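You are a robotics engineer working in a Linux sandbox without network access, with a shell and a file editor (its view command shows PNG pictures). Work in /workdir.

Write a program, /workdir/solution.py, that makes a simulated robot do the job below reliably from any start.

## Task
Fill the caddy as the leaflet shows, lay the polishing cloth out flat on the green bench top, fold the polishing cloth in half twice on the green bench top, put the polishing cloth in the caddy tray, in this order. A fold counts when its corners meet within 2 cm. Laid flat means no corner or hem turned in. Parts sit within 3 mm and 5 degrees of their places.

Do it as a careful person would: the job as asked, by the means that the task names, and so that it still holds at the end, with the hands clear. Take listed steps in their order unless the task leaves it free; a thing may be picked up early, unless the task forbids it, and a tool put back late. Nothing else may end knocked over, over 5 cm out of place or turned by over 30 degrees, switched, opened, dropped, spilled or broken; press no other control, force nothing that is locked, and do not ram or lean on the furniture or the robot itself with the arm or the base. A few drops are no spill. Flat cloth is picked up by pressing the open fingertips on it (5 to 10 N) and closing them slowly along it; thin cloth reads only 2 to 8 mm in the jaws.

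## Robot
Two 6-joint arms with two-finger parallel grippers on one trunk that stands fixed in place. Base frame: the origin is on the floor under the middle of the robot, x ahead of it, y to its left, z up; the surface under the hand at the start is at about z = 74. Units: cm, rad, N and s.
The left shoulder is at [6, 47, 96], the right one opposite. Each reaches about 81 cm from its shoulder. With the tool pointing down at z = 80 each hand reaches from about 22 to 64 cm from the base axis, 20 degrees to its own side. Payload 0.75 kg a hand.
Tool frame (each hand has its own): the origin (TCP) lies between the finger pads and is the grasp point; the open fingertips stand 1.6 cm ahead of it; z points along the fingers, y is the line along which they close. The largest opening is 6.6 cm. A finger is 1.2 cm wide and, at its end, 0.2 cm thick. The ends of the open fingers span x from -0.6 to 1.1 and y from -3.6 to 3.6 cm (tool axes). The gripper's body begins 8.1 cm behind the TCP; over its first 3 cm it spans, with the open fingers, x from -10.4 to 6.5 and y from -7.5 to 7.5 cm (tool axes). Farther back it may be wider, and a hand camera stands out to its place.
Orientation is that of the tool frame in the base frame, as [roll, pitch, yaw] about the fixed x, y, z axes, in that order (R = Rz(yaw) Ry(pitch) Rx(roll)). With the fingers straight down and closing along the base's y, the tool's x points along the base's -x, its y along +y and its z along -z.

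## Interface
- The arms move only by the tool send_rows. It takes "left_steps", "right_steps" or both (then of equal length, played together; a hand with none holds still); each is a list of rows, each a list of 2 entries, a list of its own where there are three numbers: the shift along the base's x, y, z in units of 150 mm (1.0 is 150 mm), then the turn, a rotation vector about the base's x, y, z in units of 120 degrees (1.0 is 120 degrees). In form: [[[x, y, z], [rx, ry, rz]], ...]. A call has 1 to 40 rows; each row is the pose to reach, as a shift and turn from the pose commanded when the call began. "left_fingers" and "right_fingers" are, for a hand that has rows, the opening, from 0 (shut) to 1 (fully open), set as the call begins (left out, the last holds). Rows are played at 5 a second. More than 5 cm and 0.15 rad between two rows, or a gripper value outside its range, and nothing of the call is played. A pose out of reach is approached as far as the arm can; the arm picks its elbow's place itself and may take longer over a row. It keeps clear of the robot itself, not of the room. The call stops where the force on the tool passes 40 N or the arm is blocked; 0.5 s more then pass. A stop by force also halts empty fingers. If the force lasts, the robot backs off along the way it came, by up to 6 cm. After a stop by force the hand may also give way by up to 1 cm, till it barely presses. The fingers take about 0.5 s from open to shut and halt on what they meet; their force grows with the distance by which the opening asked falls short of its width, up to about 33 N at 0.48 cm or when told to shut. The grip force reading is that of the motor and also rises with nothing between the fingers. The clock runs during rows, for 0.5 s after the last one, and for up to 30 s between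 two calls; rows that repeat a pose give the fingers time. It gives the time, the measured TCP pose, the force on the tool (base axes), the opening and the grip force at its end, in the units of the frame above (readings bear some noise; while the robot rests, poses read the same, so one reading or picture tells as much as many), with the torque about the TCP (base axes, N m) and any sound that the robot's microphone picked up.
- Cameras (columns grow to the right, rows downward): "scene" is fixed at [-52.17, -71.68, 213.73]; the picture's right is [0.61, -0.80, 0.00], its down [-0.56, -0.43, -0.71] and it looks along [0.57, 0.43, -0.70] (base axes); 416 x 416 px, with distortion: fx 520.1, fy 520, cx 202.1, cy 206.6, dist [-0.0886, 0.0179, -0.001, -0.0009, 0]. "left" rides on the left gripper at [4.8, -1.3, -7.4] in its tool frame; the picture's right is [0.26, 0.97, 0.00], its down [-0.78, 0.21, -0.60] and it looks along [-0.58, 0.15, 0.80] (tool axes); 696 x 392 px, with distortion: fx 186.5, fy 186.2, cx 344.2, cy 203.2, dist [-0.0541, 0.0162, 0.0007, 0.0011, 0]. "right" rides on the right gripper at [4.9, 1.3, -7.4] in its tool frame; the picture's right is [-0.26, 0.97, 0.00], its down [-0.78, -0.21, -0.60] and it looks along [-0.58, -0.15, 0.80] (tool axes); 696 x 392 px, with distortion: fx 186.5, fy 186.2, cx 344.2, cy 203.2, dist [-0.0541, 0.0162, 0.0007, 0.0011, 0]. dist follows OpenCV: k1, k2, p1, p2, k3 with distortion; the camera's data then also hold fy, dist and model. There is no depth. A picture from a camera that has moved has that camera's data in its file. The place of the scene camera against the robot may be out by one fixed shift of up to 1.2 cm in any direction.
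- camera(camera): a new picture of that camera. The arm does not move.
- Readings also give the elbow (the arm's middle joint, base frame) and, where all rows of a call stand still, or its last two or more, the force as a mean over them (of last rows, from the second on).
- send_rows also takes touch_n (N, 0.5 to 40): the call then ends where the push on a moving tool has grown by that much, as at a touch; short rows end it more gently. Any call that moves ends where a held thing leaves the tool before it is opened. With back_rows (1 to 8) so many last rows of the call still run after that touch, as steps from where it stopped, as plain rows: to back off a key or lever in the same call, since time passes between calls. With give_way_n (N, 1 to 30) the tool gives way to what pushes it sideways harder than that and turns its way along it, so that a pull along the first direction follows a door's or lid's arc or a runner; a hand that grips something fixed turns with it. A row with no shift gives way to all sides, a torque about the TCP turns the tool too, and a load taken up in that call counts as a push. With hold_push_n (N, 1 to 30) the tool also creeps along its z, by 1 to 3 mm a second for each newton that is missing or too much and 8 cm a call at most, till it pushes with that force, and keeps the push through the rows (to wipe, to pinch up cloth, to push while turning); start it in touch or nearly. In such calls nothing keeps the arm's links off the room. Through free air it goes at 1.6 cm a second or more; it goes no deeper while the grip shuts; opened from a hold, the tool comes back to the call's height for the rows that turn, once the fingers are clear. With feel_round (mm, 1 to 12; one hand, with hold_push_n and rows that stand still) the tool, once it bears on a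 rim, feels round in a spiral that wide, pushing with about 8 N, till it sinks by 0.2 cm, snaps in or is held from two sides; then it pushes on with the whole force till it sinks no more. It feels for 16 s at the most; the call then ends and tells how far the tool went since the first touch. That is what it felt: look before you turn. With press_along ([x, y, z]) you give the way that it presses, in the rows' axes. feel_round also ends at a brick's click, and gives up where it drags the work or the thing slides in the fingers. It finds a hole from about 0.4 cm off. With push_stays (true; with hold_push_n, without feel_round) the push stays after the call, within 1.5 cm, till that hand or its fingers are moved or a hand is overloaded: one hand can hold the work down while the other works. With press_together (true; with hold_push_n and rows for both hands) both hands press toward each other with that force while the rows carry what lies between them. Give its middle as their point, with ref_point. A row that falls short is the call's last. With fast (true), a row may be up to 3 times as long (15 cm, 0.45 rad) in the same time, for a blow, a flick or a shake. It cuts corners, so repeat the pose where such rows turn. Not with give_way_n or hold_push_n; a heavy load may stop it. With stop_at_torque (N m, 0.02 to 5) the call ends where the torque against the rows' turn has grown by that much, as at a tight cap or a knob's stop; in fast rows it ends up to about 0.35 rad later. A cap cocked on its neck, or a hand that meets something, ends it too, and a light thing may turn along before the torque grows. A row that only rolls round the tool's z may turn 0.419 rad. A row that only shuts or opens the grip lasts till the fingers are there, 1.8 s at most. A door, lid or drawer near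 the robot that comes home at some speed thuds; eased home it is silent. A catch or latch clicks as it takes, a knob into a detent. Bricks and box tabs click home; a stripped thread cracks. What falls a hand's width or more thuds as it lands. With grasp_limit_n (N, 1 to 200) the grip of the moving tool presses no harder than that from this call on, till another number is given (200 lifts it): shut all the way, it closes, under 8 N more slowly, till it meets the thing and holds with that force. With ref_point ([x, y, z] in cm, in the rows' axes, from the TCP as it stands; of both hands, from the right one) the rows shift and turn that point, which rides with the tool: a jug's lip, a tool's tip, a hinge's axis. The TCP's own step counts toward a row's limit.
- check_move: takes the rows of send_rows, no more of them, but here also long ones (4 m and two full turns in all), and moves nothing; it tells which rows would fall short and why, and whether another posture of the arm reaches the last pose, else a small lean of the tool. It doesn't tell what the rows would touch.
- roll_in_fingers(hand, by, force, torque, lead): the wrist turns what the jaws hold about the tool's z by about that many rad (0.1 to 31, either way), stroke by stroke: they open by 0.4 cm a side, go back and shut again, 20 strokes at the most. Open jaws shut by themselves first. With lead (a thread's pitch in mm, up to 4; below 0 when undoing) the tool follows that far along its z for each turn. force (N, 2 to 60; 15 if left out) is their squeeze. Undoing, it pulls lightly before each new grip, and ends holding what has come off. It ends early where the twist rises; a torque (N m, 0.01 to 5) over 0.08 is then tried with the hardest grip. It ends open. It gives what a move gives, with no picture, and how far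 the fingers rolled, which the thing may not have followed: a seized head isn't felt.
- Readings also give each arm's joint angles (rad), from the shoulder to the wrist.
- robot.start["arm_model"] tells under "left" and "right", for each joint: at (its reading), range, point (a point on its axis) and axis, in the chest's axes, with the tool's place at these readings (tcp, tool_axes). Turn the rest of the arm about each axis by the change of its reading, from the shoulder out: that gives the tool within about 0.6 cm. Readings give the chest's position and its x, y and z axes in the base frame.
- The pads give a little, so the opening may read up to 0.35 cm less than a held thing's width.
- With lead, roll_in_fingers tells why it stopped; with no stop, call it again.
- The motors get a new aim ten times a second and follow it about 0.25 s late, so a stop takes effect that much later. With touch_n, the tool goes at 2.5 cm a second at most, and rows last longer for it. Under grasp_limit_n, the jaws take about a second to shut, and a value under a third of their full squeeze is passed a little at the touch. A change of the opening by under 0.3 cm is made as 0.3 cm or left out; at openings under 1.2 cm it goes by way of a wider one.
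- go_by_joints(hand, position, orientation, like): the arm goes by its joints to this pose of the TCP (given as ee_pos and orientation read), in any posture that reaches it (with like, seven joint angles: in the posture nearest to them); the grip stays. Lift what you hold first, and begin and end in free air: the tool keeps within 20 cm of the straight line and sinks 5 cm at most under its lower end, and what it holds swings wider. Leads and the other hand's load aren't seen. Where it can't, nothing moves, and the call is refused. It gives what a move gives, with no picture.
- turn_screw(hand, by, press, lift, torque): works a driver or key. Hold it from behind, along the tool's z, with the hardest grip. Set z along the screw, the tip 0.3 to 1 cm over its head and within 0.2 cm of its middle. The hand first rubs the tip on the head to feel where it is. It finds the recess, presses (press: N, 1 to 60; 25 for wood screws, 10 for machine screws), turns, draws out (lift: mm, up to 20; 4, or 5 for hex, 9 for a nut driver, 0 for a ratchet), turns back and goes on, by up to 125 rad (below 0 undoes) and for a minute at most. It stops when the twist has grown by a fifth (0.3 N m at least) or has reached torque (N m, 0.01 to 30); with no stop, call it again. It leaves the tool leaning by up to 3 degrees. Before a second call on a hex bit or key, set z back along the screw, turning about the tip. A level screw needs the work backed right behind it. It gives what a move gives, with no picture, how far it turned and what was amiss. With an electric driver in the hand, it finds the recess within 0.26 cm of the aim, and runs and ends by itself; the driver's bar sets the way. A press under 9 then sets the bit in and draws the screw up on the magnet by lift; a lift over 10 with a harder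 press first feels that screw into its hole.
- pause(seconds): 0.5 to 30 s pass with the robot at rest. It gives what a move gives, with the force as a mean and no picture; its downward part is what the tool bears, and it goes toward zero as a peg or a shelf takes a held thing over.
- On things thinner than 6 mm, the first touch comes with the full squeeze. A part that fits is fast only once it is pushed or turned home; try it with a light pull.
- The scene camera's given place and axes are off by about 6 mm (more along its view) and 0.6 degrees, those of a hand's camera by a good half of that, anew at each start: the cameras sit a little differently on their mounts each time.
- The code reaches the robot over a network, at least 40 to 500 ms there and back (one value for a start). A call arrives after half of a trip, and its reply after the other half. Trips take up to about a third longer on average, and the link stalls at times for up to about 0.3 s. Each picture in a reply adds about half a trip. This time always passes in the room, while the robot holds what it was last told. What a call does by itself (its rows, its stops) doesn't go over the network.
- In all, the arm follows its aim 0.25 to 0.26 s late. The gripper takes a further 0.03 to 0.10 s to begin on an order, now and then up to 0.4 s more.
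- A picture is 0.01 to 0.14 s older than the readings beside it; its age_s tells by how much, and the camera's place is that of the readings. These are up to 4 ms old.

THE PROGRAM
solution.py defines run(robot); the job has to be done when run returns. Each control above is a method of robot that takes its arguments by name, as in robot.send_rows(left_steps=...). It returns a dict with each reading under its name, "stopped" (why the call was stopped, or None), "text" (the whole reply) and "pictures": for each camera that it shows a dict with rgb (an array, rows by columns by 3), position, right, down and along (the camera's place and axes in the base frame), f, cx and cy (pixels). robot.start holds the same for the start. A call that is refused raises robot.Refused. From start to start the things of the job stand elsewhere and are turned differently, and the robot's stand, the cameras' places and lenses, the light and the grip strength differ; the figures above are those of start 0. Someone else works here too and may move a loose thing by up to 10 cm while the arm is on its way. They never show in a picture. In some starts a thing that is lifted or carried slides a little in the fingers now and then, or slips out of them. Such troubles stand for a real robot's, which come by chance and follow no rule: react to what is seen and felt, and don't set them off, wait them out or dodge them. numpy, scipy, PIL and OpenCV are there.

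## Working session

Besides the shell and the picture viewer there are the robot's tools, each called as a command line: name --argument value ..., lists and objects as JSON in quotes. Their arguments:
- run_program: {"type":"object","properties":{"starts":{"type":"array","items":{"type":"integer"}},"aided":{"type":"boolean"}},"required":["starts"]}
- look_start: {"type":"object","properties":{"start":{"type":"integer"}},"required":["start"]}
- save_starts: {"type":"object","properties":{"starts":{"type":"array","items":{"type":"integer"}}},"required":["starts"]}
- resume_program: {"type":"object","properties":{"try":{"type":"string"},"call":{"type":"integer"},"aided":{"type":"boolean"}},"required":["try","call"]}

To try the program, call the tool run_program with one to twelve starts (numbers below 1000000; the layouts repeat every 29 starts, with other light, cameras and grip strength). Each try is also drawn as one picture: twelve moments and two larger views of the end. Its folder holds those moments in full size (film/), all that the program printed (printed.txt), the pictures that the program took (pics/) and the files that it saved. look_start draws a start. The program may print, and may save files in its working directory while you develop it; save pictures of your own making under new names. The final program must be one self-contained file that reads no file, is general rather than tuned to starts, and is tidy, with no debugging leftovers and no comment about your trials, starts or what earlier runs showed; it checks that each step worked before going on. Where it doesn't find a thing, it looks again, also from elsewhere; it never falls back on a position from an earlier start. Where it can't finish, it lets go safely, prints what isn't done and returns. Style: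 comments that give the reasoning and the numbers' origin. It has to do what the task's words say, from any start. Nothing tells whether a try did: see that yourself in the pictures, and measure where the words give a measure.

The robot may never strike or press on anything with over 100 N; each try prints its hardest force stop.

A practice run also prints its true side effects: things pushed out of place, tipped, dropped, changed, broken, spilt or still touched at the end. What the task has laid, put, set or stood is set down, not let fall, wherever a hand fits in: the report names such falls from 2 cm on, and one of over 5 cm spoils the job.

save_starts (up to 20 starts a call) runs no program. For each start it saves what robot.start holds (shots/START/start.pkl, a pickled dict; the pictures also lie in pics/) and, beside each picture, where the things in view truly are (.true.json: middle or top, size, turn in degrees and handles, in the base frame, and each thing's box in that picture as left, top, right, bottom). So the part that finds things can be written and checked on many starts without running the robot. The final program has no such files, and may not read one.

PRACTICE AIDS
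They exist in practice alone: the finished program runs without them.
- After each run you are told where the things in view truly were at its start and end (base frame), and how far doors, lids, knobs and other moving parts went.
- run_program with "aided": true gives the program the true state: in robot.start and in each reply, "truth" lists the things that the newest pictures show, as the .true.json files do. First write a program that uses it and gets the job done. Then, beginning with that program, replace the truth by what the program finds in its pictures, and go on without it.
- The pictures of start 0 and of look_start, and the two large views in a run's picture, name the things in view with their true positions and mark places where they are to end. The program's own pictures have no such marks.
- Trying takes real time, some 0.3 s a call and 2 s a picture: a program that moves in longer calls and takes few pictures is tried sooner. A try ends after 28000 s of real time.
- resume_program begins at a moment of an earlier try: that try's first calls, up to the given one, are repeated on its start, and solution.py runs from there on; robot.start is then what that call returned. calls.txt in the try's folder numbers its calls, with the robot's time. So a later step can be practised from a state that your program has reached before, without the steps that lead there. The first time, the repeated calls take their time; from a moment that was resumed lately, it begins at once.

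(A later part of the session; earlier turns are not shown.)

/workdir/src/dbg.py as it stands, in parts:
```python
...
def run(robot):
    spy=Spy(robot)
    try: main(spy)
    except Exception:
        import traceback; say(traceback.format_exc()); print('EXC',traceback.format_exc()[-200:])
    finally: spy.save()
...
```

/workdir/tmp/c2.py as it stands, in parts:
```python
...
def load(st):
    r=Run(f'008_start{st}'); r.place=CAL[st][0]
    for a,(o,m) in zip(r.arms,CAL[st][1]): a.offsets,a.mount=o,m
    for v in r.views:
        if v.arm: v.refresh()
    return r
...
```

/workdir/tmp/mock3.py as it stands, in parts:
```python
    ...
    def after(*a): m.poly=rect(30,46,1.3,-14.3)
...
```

View /workdir/tmp/v.png

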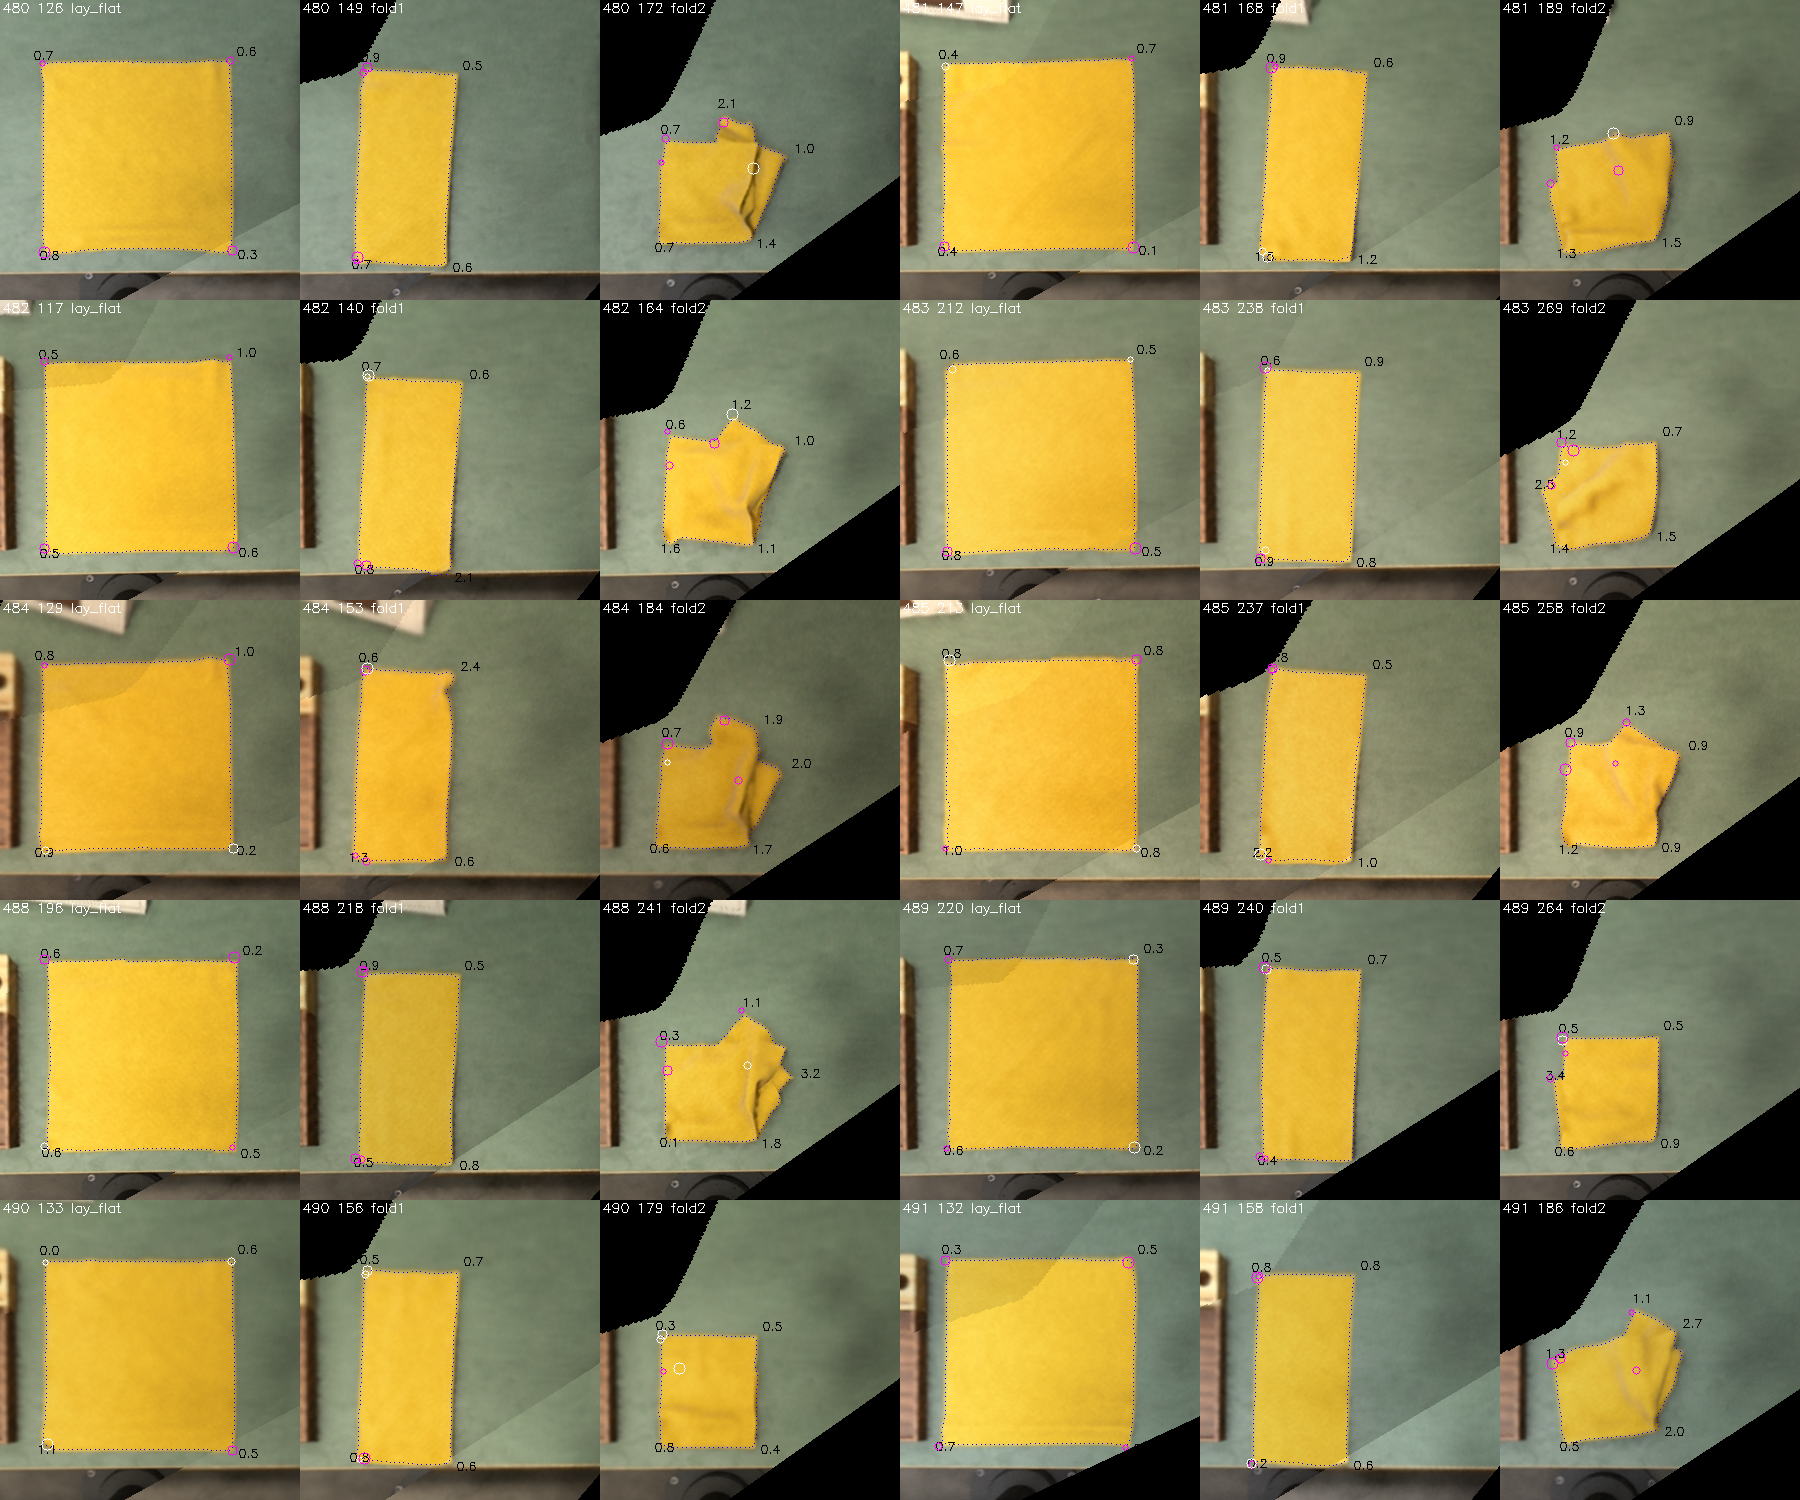

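```bash
cd /workdir
for s in 483 485 488 489; do echo "== $s"; sed -n '/^LOOK fold1/,/^LOOK fold2/p' runs/026_start$s/log.txt | grep -v "level\|File\|  in \|^    " | cut -c1-200; done; ls runs/026_start490/pics | tail -16; cat tmp/pics.py
```

```text
== 483
LOOK fold1 238 569.1 3 0.49 [31.43, 15.14, 31.4, 15.28] 0.57 T[[58.2,-0.2,0.9],[28.3,0.2,1.6],[27.0,0.9,0.1],[58.7,0.0,0.1]] open 0.52 top 75.6
  scoop 0.51 [[42.93, -1.09, 74.2], [42.52, -13.22, 74.2]] 2.41
  sighted right 240 [4.0, -0.4] [0.4, -0.4] -0.18 [0.9700000286102295, 0.9200000166893005] [42.52, -13.22, 74.2] 0.0
  sighted left 242 [4.0, 0.0] [0.8, 0.0] -0.14 [0.9599999785423279, 0.9200000166893005] [42.93, -1.09, 74.2] 0.0
  pressed [[[-0.04, -0.13, 0.03], 12.0], [[0.01, 0.1, 0.1], 7.9]]
  shut [[[0.19, -0.34, 0.05], 0.25, 32.6], [[0.12, 0.41, -0.55], 0.0, 25.5]]
  up [0.25, 0.0] 590.2 T[[56.7,1.5,0.9],[30.8,1.5,1.6],[28.0,1.6,0.1],[57.8,0.9,0.1]] open 0.45 top 76.7
  pressed [[[0.33, 0.22, 0.12], 12.1]]
  shut [[[0.41, 0.65, 0.04], 0.19, 32.6]]
  up [0.19] 603.0 T[[56.1,0.6,0.8],[30.9,1.5,1.6],[28.0,1.6,0.1],[57.5,-0.0,0.1]] open 0.46 top 76.9
  hang 607.8 [0.0, 0.0] 12.46 T[[52.2,-0.0,7.3],[46.6,2.6,7.2],[46.8,0.0,2.2],[51.8,-1.8,4.9]] open 0.14 top 93.6
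  laid T[[42.8,0.2,0.4],[39.1,2.4,0.1],[46.2,0.8,0.1],[44.9,-1.3,0.3]] open 0.28 top 77.9
LOOK fold2 269 629.9 1 0.28 [17.09, 17.89, 15.5, 17.26] 1.94 T[[42.9,0.1,0.5],[39.1,2.4,0.1],[46.2,0.8,0.1],[44.9,-1.3,0.3]] open 0.29 top 78.0
== 485
LOOK fold1 237 543.4 2 0.49 [31.49, 15.07, 31.11, 15.74] 0.59 T[[26.5,-0.3,0.1],[58.4,-0.9,0.1],[58.6,-1.0,0.2],[27.5,0.9,1.8]] open 0.51 top 75.8
  scoop 0.51 [[42.84, -1.22, 74.2], [42.55, -13.54, 74.2]] 2.64
  sighted right 239 [3.6, -0.2] [0.6, 0.2] -0.2 [0.8899999856948853, 0.9200000166893005] [42.55, -13.54, 74.2] 0.0
  sighted left 241 [4.0, -0.4] [0.4, 0.0] 0.0 [0.8999999761581421, 0.9200000166893005] [42.84, -1.22, 74.2] 4.01
  pressed [[[-0.07, -0.15, -0.1], 11.5], [[-0.06, -0.07, 0.22], 10.0]]
  shut [[[0.39, -0.14, -0.37], 0.18, 21.0], [[0.42, 0.01, -0.2], 0.2, 21.9]]
  up [0.18, 0.2] 563.7 T[[26.7,-0.0,0.1],[57.8,-1.2,0.1],[57.6,-1.1,0.2],[27.2,0.7,1.7]] open 0.48 top 76.5
  hang 568.6 [0.0, 0.0] 12.52 T[[43.5,-8.2,0.1],[54.9,-9.3,0.1],[54.8,1.0,6.6],[47.9,-0.2,5.3]] open 0.19 top 93.9
  laid T[[42.8,-8.2,0.1],[49.8,-10.4,0.1],[46.9,-0.2,0.1],[42.3,0.2,0.1]] open 0.3 top 78.0
LOOK fold2 258 586.6 1 0.3 [16.55, 14.93, 21.0, 19.59] 4.44 T[[42.7,-8.2,0.1],[49.5,-10.1,0.1],[46.2,-0.8,0.1],[41.8,0.1,0.1]] open 0.3 top 78.3
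== 488
LOOK fold1 218 526.1 2 0.5 [31.55, 14.94, 31.81, 15.76] 0.69 T[[58.3,0.4,0.1],[26.7,0.7,0.1],[26.8,1.7,0.1],[58.1,0.6,0.2]] open 0.51 top 75.2
  scoop 0.51 [[42.45, -0.76, 74.2], [42.13, -13.07, 74.2]] 2.58
  sighted right 220 [3.4, -0.2] [0.4, 0.0] 0.0 [0.9200000166893005, 0.9200000166893005] [42.13, -13.07, 74.2] 0.0
  sighted left 222 [4.0, 0.6] [0.8, 0.2] -0.41 [0.8899999856948853, 0.9300000071525574] [42.45, -0.76, 74.2] 0.0
  pressed [[[-0.09, -0.01, 0.09], 9.8], [[0.09, 0.01, 0.1], 10.1]]
  shut [[[0.48, -0.06, 0.19], 0.18, 25.5], [[0.36, 0.23, -0.4], 0.2, 25.9]]
  up [0.18, 0.2] 549.6 T[[57.5,0.9,0.1],[26.4,0.7,0.2],[27.2,2.0,0.1],[56.8,1.3,0.1]] open 0.49 top 76.7
  hang 554.7 [0.0, 0.0] 12.72 T[[53.7,-10.4,0.1],[44.3,-11.8,0.1],[46.9,-0.0,3.4],[55.1,0.0,5.2]] open 0.2 top 93.4
  laid T[[51.5,-12.6,0.1],[42.4,-13.6,0.6],[41.7,-0.2,0.1],[46.4,0.6,0.1]] open 0.33 top 78.2
LOOK fold2 241 573.0 1 0.33 [13.76, 18.38, 22.55, 22.69] 5.67 T[[51.6,-12.6,0.1],[42.4,-13.6,0.7],[41.7,-0.2,0.1],[46.4,0.7,0.1]] open 0.33 top 78.4
== 489
LOOK fold1 240 528.3 1 0.5 [31.64, 15.15, 31.7, 15.74] 0.46 T[[26.9,0.1,0.3],[27.3,1.0,0.3],[58.4,-0.0,0.9],[58.7,0.3,0.1]] open 0.5 top 75.5
  scoop 0.51 [[43.06, -0.97, 74.2], [42.84, -13.48, 74.2]] 2.77
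  sighted right 242 [3.2, 0.0] [0.0, 0.0] -0.01 [0.9399999976158142, 0.9200000166893005] [42.84, -13.48, 74.2] 0.0
  sighted left 244 [3.4, 0.4] [1.0, 0.0] -0.21 [0.9300000071525574, 0.9100000262260437] [43.06, -0.97, 74.2] 0.0
  pressed [[[-0.12, 0.05, 0.03], 10.6], [[0.0, -0.03, 0.2], 10.4]]
  shut [[[0.44, -0.1, 0.29], 0.25, 33.2], [[0.17, 0.18, -0.22], 0.18, 32.8]]
  up [0.25, 0.18] 549.5 T[[27.6,0.9,0.6],[31.2,3.6,0.3],[55.6,1.8,0.5],[56.6,1.4,0.1]] open 0.47 top 77.1
  hang 554.1 [0.0, 0.0] 12.74 T[[45.5,-0.1,2.9],[46.1,2.5,5.3],[55.6,-0.2,5.1],[54.5,-0.6,4.1]] open 0.15 top 92.8
  laid T[[44.5,0.0,0.1],[40.3,2.7,0.1],[46.7,0.8,0.6],[47.2,0.6,0.1]] open 0.28 top 76.7
LOOK fold2 264 570.7 1 0.3 [18.7, 17.05, 16.89, 15.96] 1.14 T[[44.4,0.0,0.1],[40.2,2.7,0.1],[46.7,0.7,0.6],[47.1,0.6,0.1]] open 0.3 top 76.2
207_scene.json
207_scene.png
214_right.json
214_right.png
217_right.json
217_right.png
219_left.json
219_left.png
226_left.json
226_left.png
227_right.json
227_right.png
231_scene.json
231_scene.png
239_left.json
239_left.png
import sys; sys.path.insert(0,'/workdir/tmp')
from dev import *
# pics.py cols scale crop run:n,n,n ...
ims=[]; sc=float(sys.argv[2]); x0,y0,x1,y1=map(int,sys.argv[3].split(','))
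for a in sys.argv[4:]:
    d,ns=a.split(':'); d='/workdir/runs/'+d; L=pickle.load(open(d+'/log.pkl','rb'))
    F={c:[f for f in sorted(glob.glob(d+f'/pics/*_{c}.png')) if not os.path.basename(f).startswith('000_')] for c in('left','right','scene')}
    M={e['n']:F[e['args']['camera']].pop(0) for e in L if e['call']=='camera' and F[e['args']['camera']]}
    for n in ns.split(','):
        im=np.array(Image.open(M[int(n)]).convert('RGB')); im=im if 'scene' in M[int(n)] else im[y0:y1,x0:x1]
        im=cv2.resize(im,None,fx=sc,fy=sc,interpolation=cv2.INTER_CUBIC); cv2.putText(im,d[-3:]+' '+n,(3,14),0,.5,(255,255,255)); ims.append(im)
show(ims,int(sys.argv[1]))
```

```bash
cd /workdir; cat > tmp/after.py <<'EOF'
import sys,pickle,subprocess
# after.py tag offset-list runs : camera calls after LOOK tag
tag=sys.argv[1]; idx=eval(sys.argv[2]); out=[]
for d in sys.argv[6:]:
    n0=[int(l.split()[2]) for l in open(f'/workdir/runs/{d}/log.txt') if l.startswith('LOOK '+tag)][0] if tag!='-' else 0
    L=[e['n'] for e in pickle.load(open(f'/workdir/runs/{d}/log.pkl','rb')) if e['call']=='camera' and e['n']>n0]
    out.append(d+':'+','.join(str(L[i]) for i in idx if i<len(L)))
subprocess.run(['python3','/workdir/tmp/pics.py',*sys.argv[3:6],*out])
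EOF
python3 tmp/after.py fold1 "[1,2,3]" 3 1.3 120,40,570,330 026_start480 026_start489 026_start490 026_start488
```

```text
(no output)
```

View /workdir/tmp/v.png

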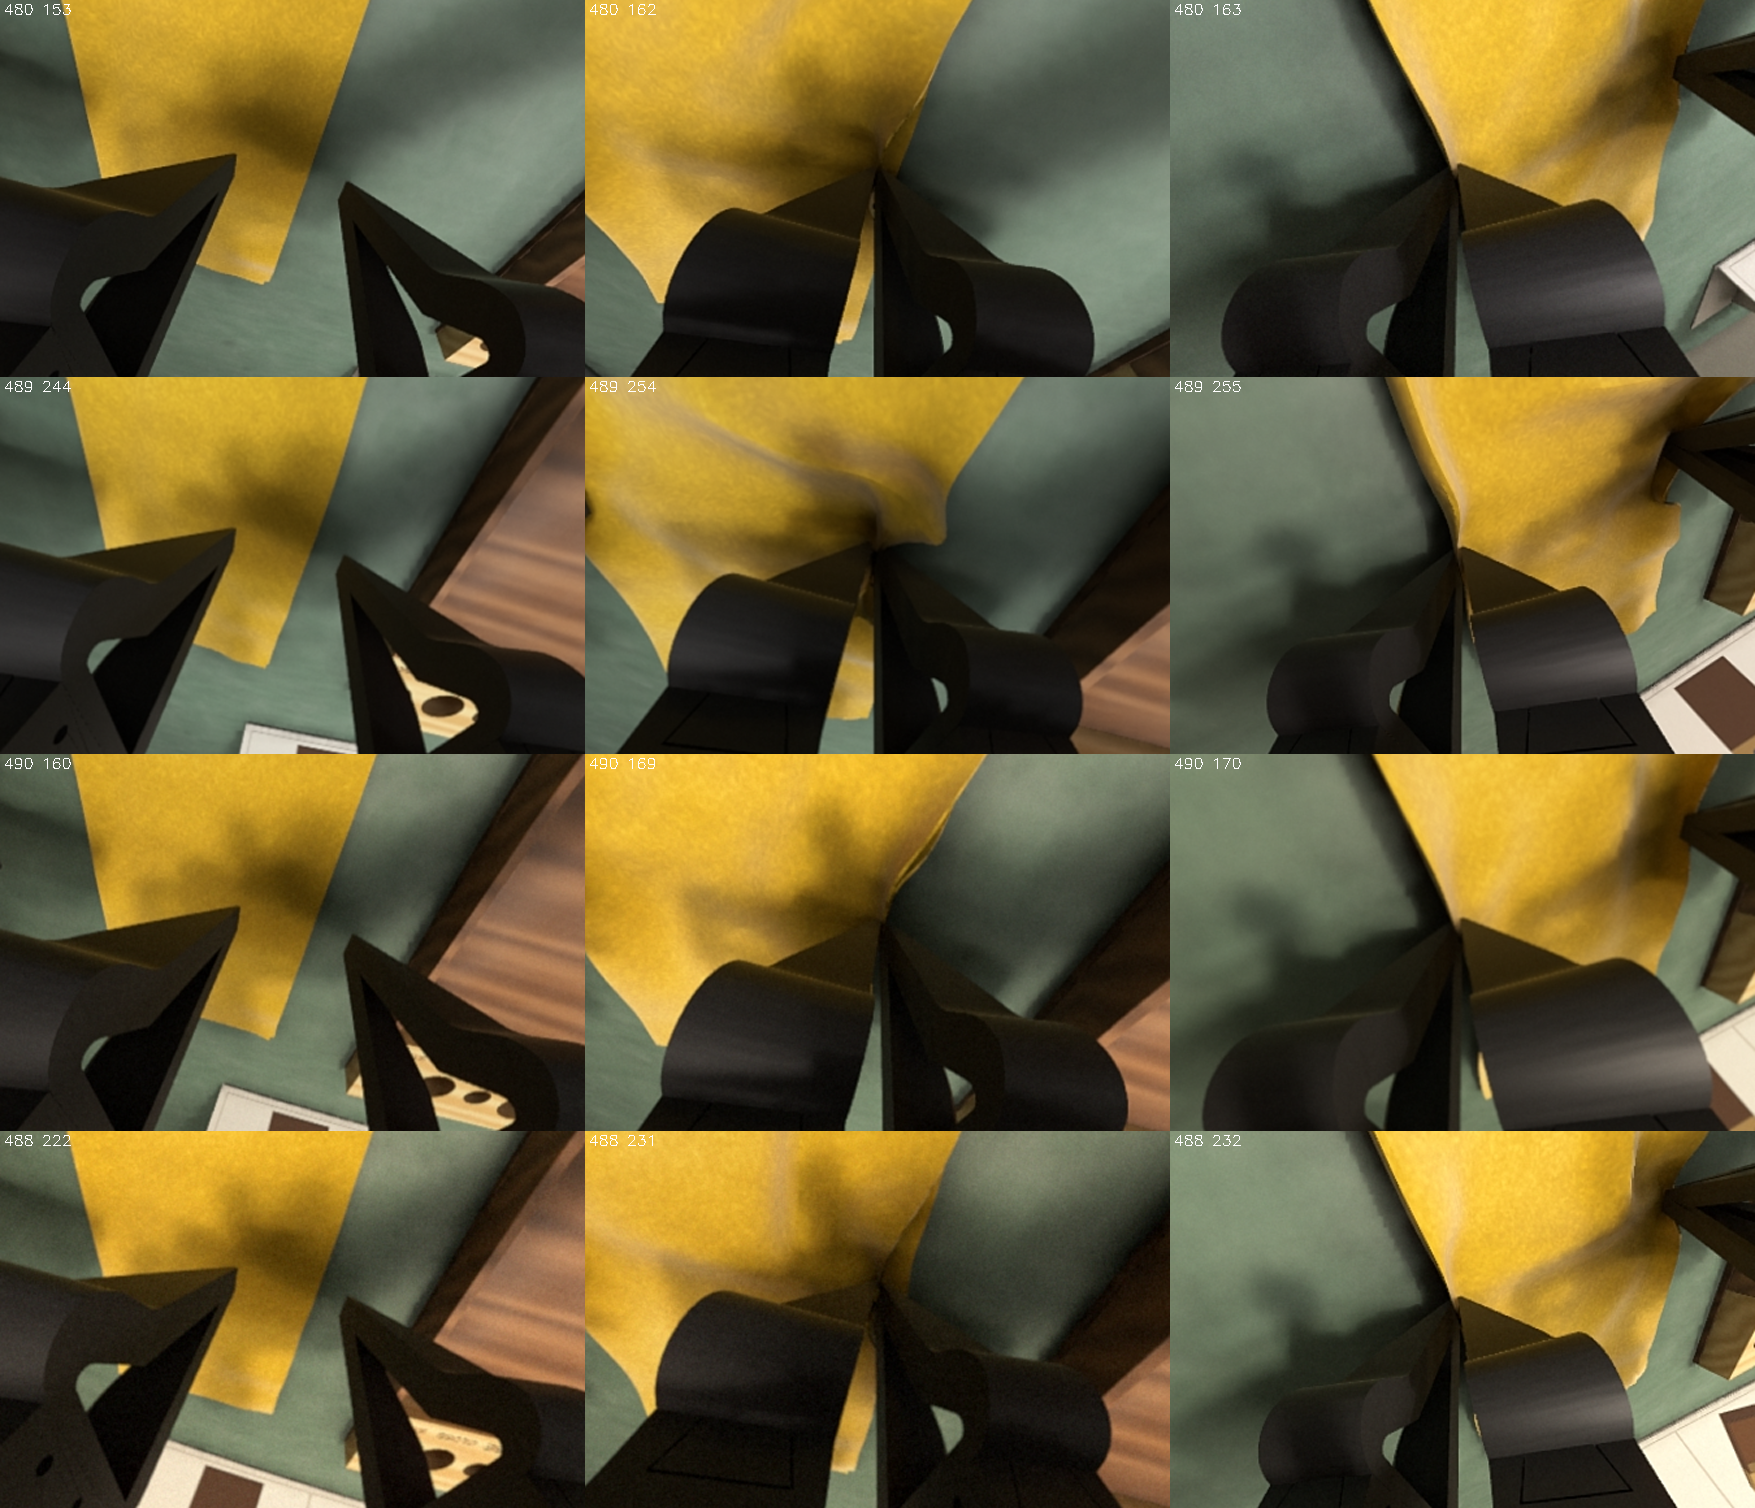

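```bash
cd /workdir
for d in runs/024_start461 runs/025_start{470,471,472,477}; do echo == $d; sed -n '/^LOOK fold1/,/^LOOK fold2/p' $d/log.txt | grep -v "level\|pressed" | cut -c1-210; done; python3 - <<'EOF'
import glob,re,cv2,numpy as np
rows=[]
for d in ['runs/024_start461']+[f'runs/025_start{k}' for k in (470,471,472,477)]:
    L=[l.split() for l in open(d+'/log.txt') if l.startswith('LOOK fold')]
    rows+= [f"{d}/top_{int(l[2]):04d}.png" for l in L[:2]]
ims=[cv2.resize(cv2.imread(f)[110:290,20:260],None,fx=2,fy=2,interpolation=cv2.INTER_CUBIC) for f in rows]
while len(ims)%4: ims.append(0*ims[0])
cv2.imwrite('tmp/v.png',np.vstack([np.hstack(ims[i:i+4]) for i in range(0,len(ims),4)]))
EOF
```

```text
== runs/024_start461
LOOK fold1 182 438.9 1 0.5 [15.49, 30.66, 15.67, 32.14] 0.61 T[[39.6,1.4,0.8],[40.3,-28.9,1.2],[40.9,-30.4,0.1],[39.9,0.4,1.0]] open 0.5 top 75.8
  hover right 184 [0.2, 0.2] 0.8899999856948853 yaw [0.0, 0.0, 0.0] c1 [-7.5, -1.5]
  shut [[[0.15, -0.01, 0.21], 0.59, 26.4]]
  up [0.25] 452.7 T[[39.7,1.1,0.8],[39.7,-29.8,1.4],[39.8,-31.1,0.5],[40.1,0.3,0.9]] open 0.5 top 77.7
  dip 0.15 0.0
  dip 0.12 0.0
  dip 0.1 0.0
  dip 0.07 0.0
  dip 0.05 0.0
  dip 0.02 0.0
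  dip -0.0 0.0
  dip -0.03 0.0
  dip -0.05 0.0
  over [0.09, -0.05, 0.13] 0.25 T[[39.7,1.2,0.8],[39.1,0.5,1.2],[38.4,0.5,2.9],[40.1,0.4,0.8]] open 0.27 top 76.9
  dip -0.05 0.0
  dip -0.05 0.0
  dip -0.05 0.0
  open T[[39.9,1.5,0.5],[39.4,0.9,0.7],[39.0,0.9,1.7],[40.3,0.8,0.7]] open 0.27 top 75.8
LOOK fold2 197 466.1 1 0.26 [15.78, 15.84, 16.0, 16.34] 0.44 T[[40.0,1.5,0.4],[39.5,0.9,0.6],[39.1,0.9,1.7],[40.3,0.8,0.6]] open 0.26 top 75.8
== runs/025_start470
== runs/025_start471
LOOK fold1 188 468.3 1 0.5 [15.41, 31.26, 15.62, 32.43] 0.94 T[[43.4,-0.2,0.1],[46.6,-31.4,0.1],[46.2,-30.4,0.3],[42.7,0.5,0.9]] open 0.51 top 76.0
  hover right 190 [0.0, -0.2] 0.9300000071525574 yaw [4.0, 0.0, 0.0] c2 [-7.9, -1.5]
  shut [[[0.19, -0.25, 0.48], 0.43, 33.2]]
  up [0.23] 484.2 T[[43.4,-0.2,0.1],[45.7,-31.8,0.9],[45.4,-30.8,0.9],[42.8,0.4,0.9]] open 0.5 top 77.2
  over [0.65, -0.29, 0.41] 0.23 T[[43.4,-0.2,0.1],[41.5,-0.4,1.2],[38.8,1.0,1.8],[42.8,0.4,0.9]] open 0.26 top 77.9
  open T[[43.5,0.3,0.1],[41.3,-0.1,0.9],[39.1,2.0,0.5],[42.7,0.9,0.8]] open 0.27 top 77.6
LOOK fold2 204 499.0 1 0.26 [15.11, 15.92, 15.92, 16.62] 1.04 T[[43.4,0.5,0.1],[40.5,0.5,0.8],[38.7,2.1,0.5],[42.6,1.0,0.7]] open 0.27 top 77.6
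== runs/025_start472
LOOK fold1 295 624.2 1 0.48 [15.29, 30.57, 15.31, 31.13] 0.74 T[[43.7,1.3,0.3],[45.4,-29.7,0.3],[46.1,-29.8,0.1],[43.8,1.5,0.1]] open 0.5 top 75.7
  hover right 297 [0.0, 0.0] 0.9399999976158142 yaw [4.0, 0.0, 0.0] c1 [-6.9, -0.9]
  shut [[[-0.14, -0.04, 0.06], 0.46, 24.3]]
  up [0.22] 638.2 T[[43.9,-0.4,0.3],[43.8,-31.2,0.7],[44.7,-31.5,0.1],[44.0,0.1,0.1]] open 0.48 top 77.9
  over [0.23, -0.08, 0.06] 0.23 T[[44.0,-0.3,0.3],[42.0,1.6,2.3],[43.5,-0.2,1.2],[44.1,0.1,0.1]] open 0.25 top 77.6
  open T[[44.0,-0.3,0.3],[42.2,2.1,1.3],[43.5,0.1,0.9],[44.1,0.2,0.1]] open 0.26 top 77.6
LOOK fold2 311 651.4 1 0.25 [15.79, 13.28, 15.61, 18.19] 1.89 T[[44.0,-0.3,0.3],[42.3,2.3,0.9],[43.5,0.1,0.8],[44.1,0.2,0.1]] open 0.26 top 77.7
== runs/025_start477
LOOK fold1 267 620.0 1 0.49 [15.28, 31.09, 15.56, 31.0] 0.87 T[[43.5,0.6,0.1],[42.7,-1.3,0.1],[46.2,-30.4,0.6],[45.9,-30.0,0.7]] open 0.5 top 75.5
  hover right 269 [0.2, 0.2] 0.8999999761581421 yaw [5.0, 0.0, 0.0] c3 [-7.3, -1.3]
  shut [[[0.42, 0.29, 0.08], 0.24, 33.3]]
  up [0.24] 632.4 T[[43.5,0.5,0.1],[42.7,-1.3,0.1],[44.8,-31.0,0.7],[45.0,-30.6,0.5]] open 0.49 top 78.7
  over [0.97, -0.43, -0.14] 0.24 T[[43.6,0.6,0.1],[42.7,-1.3,0.1],[42.0,-0.3,2.1],[40.8,-0.9,0.4]] open 0.26 top 77.3
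  open T[[43.1,1.1,0.1],[42.3,-0.9,0.1],[41.6,-0.3,2.8],[40.2,-0.4,0.4]] open 0.26 top 77.3
LOOK fold2 281 646.1 1 0.25 [15.16, 15.36, 15.54, 16.01] 0.72 T[[43.1,1.1,0.1],[42.3,-0.9,0.1],[41.7,-0.2,2.8],[40.2,-0.4,0.4]] open 0.26 top 77.3
```

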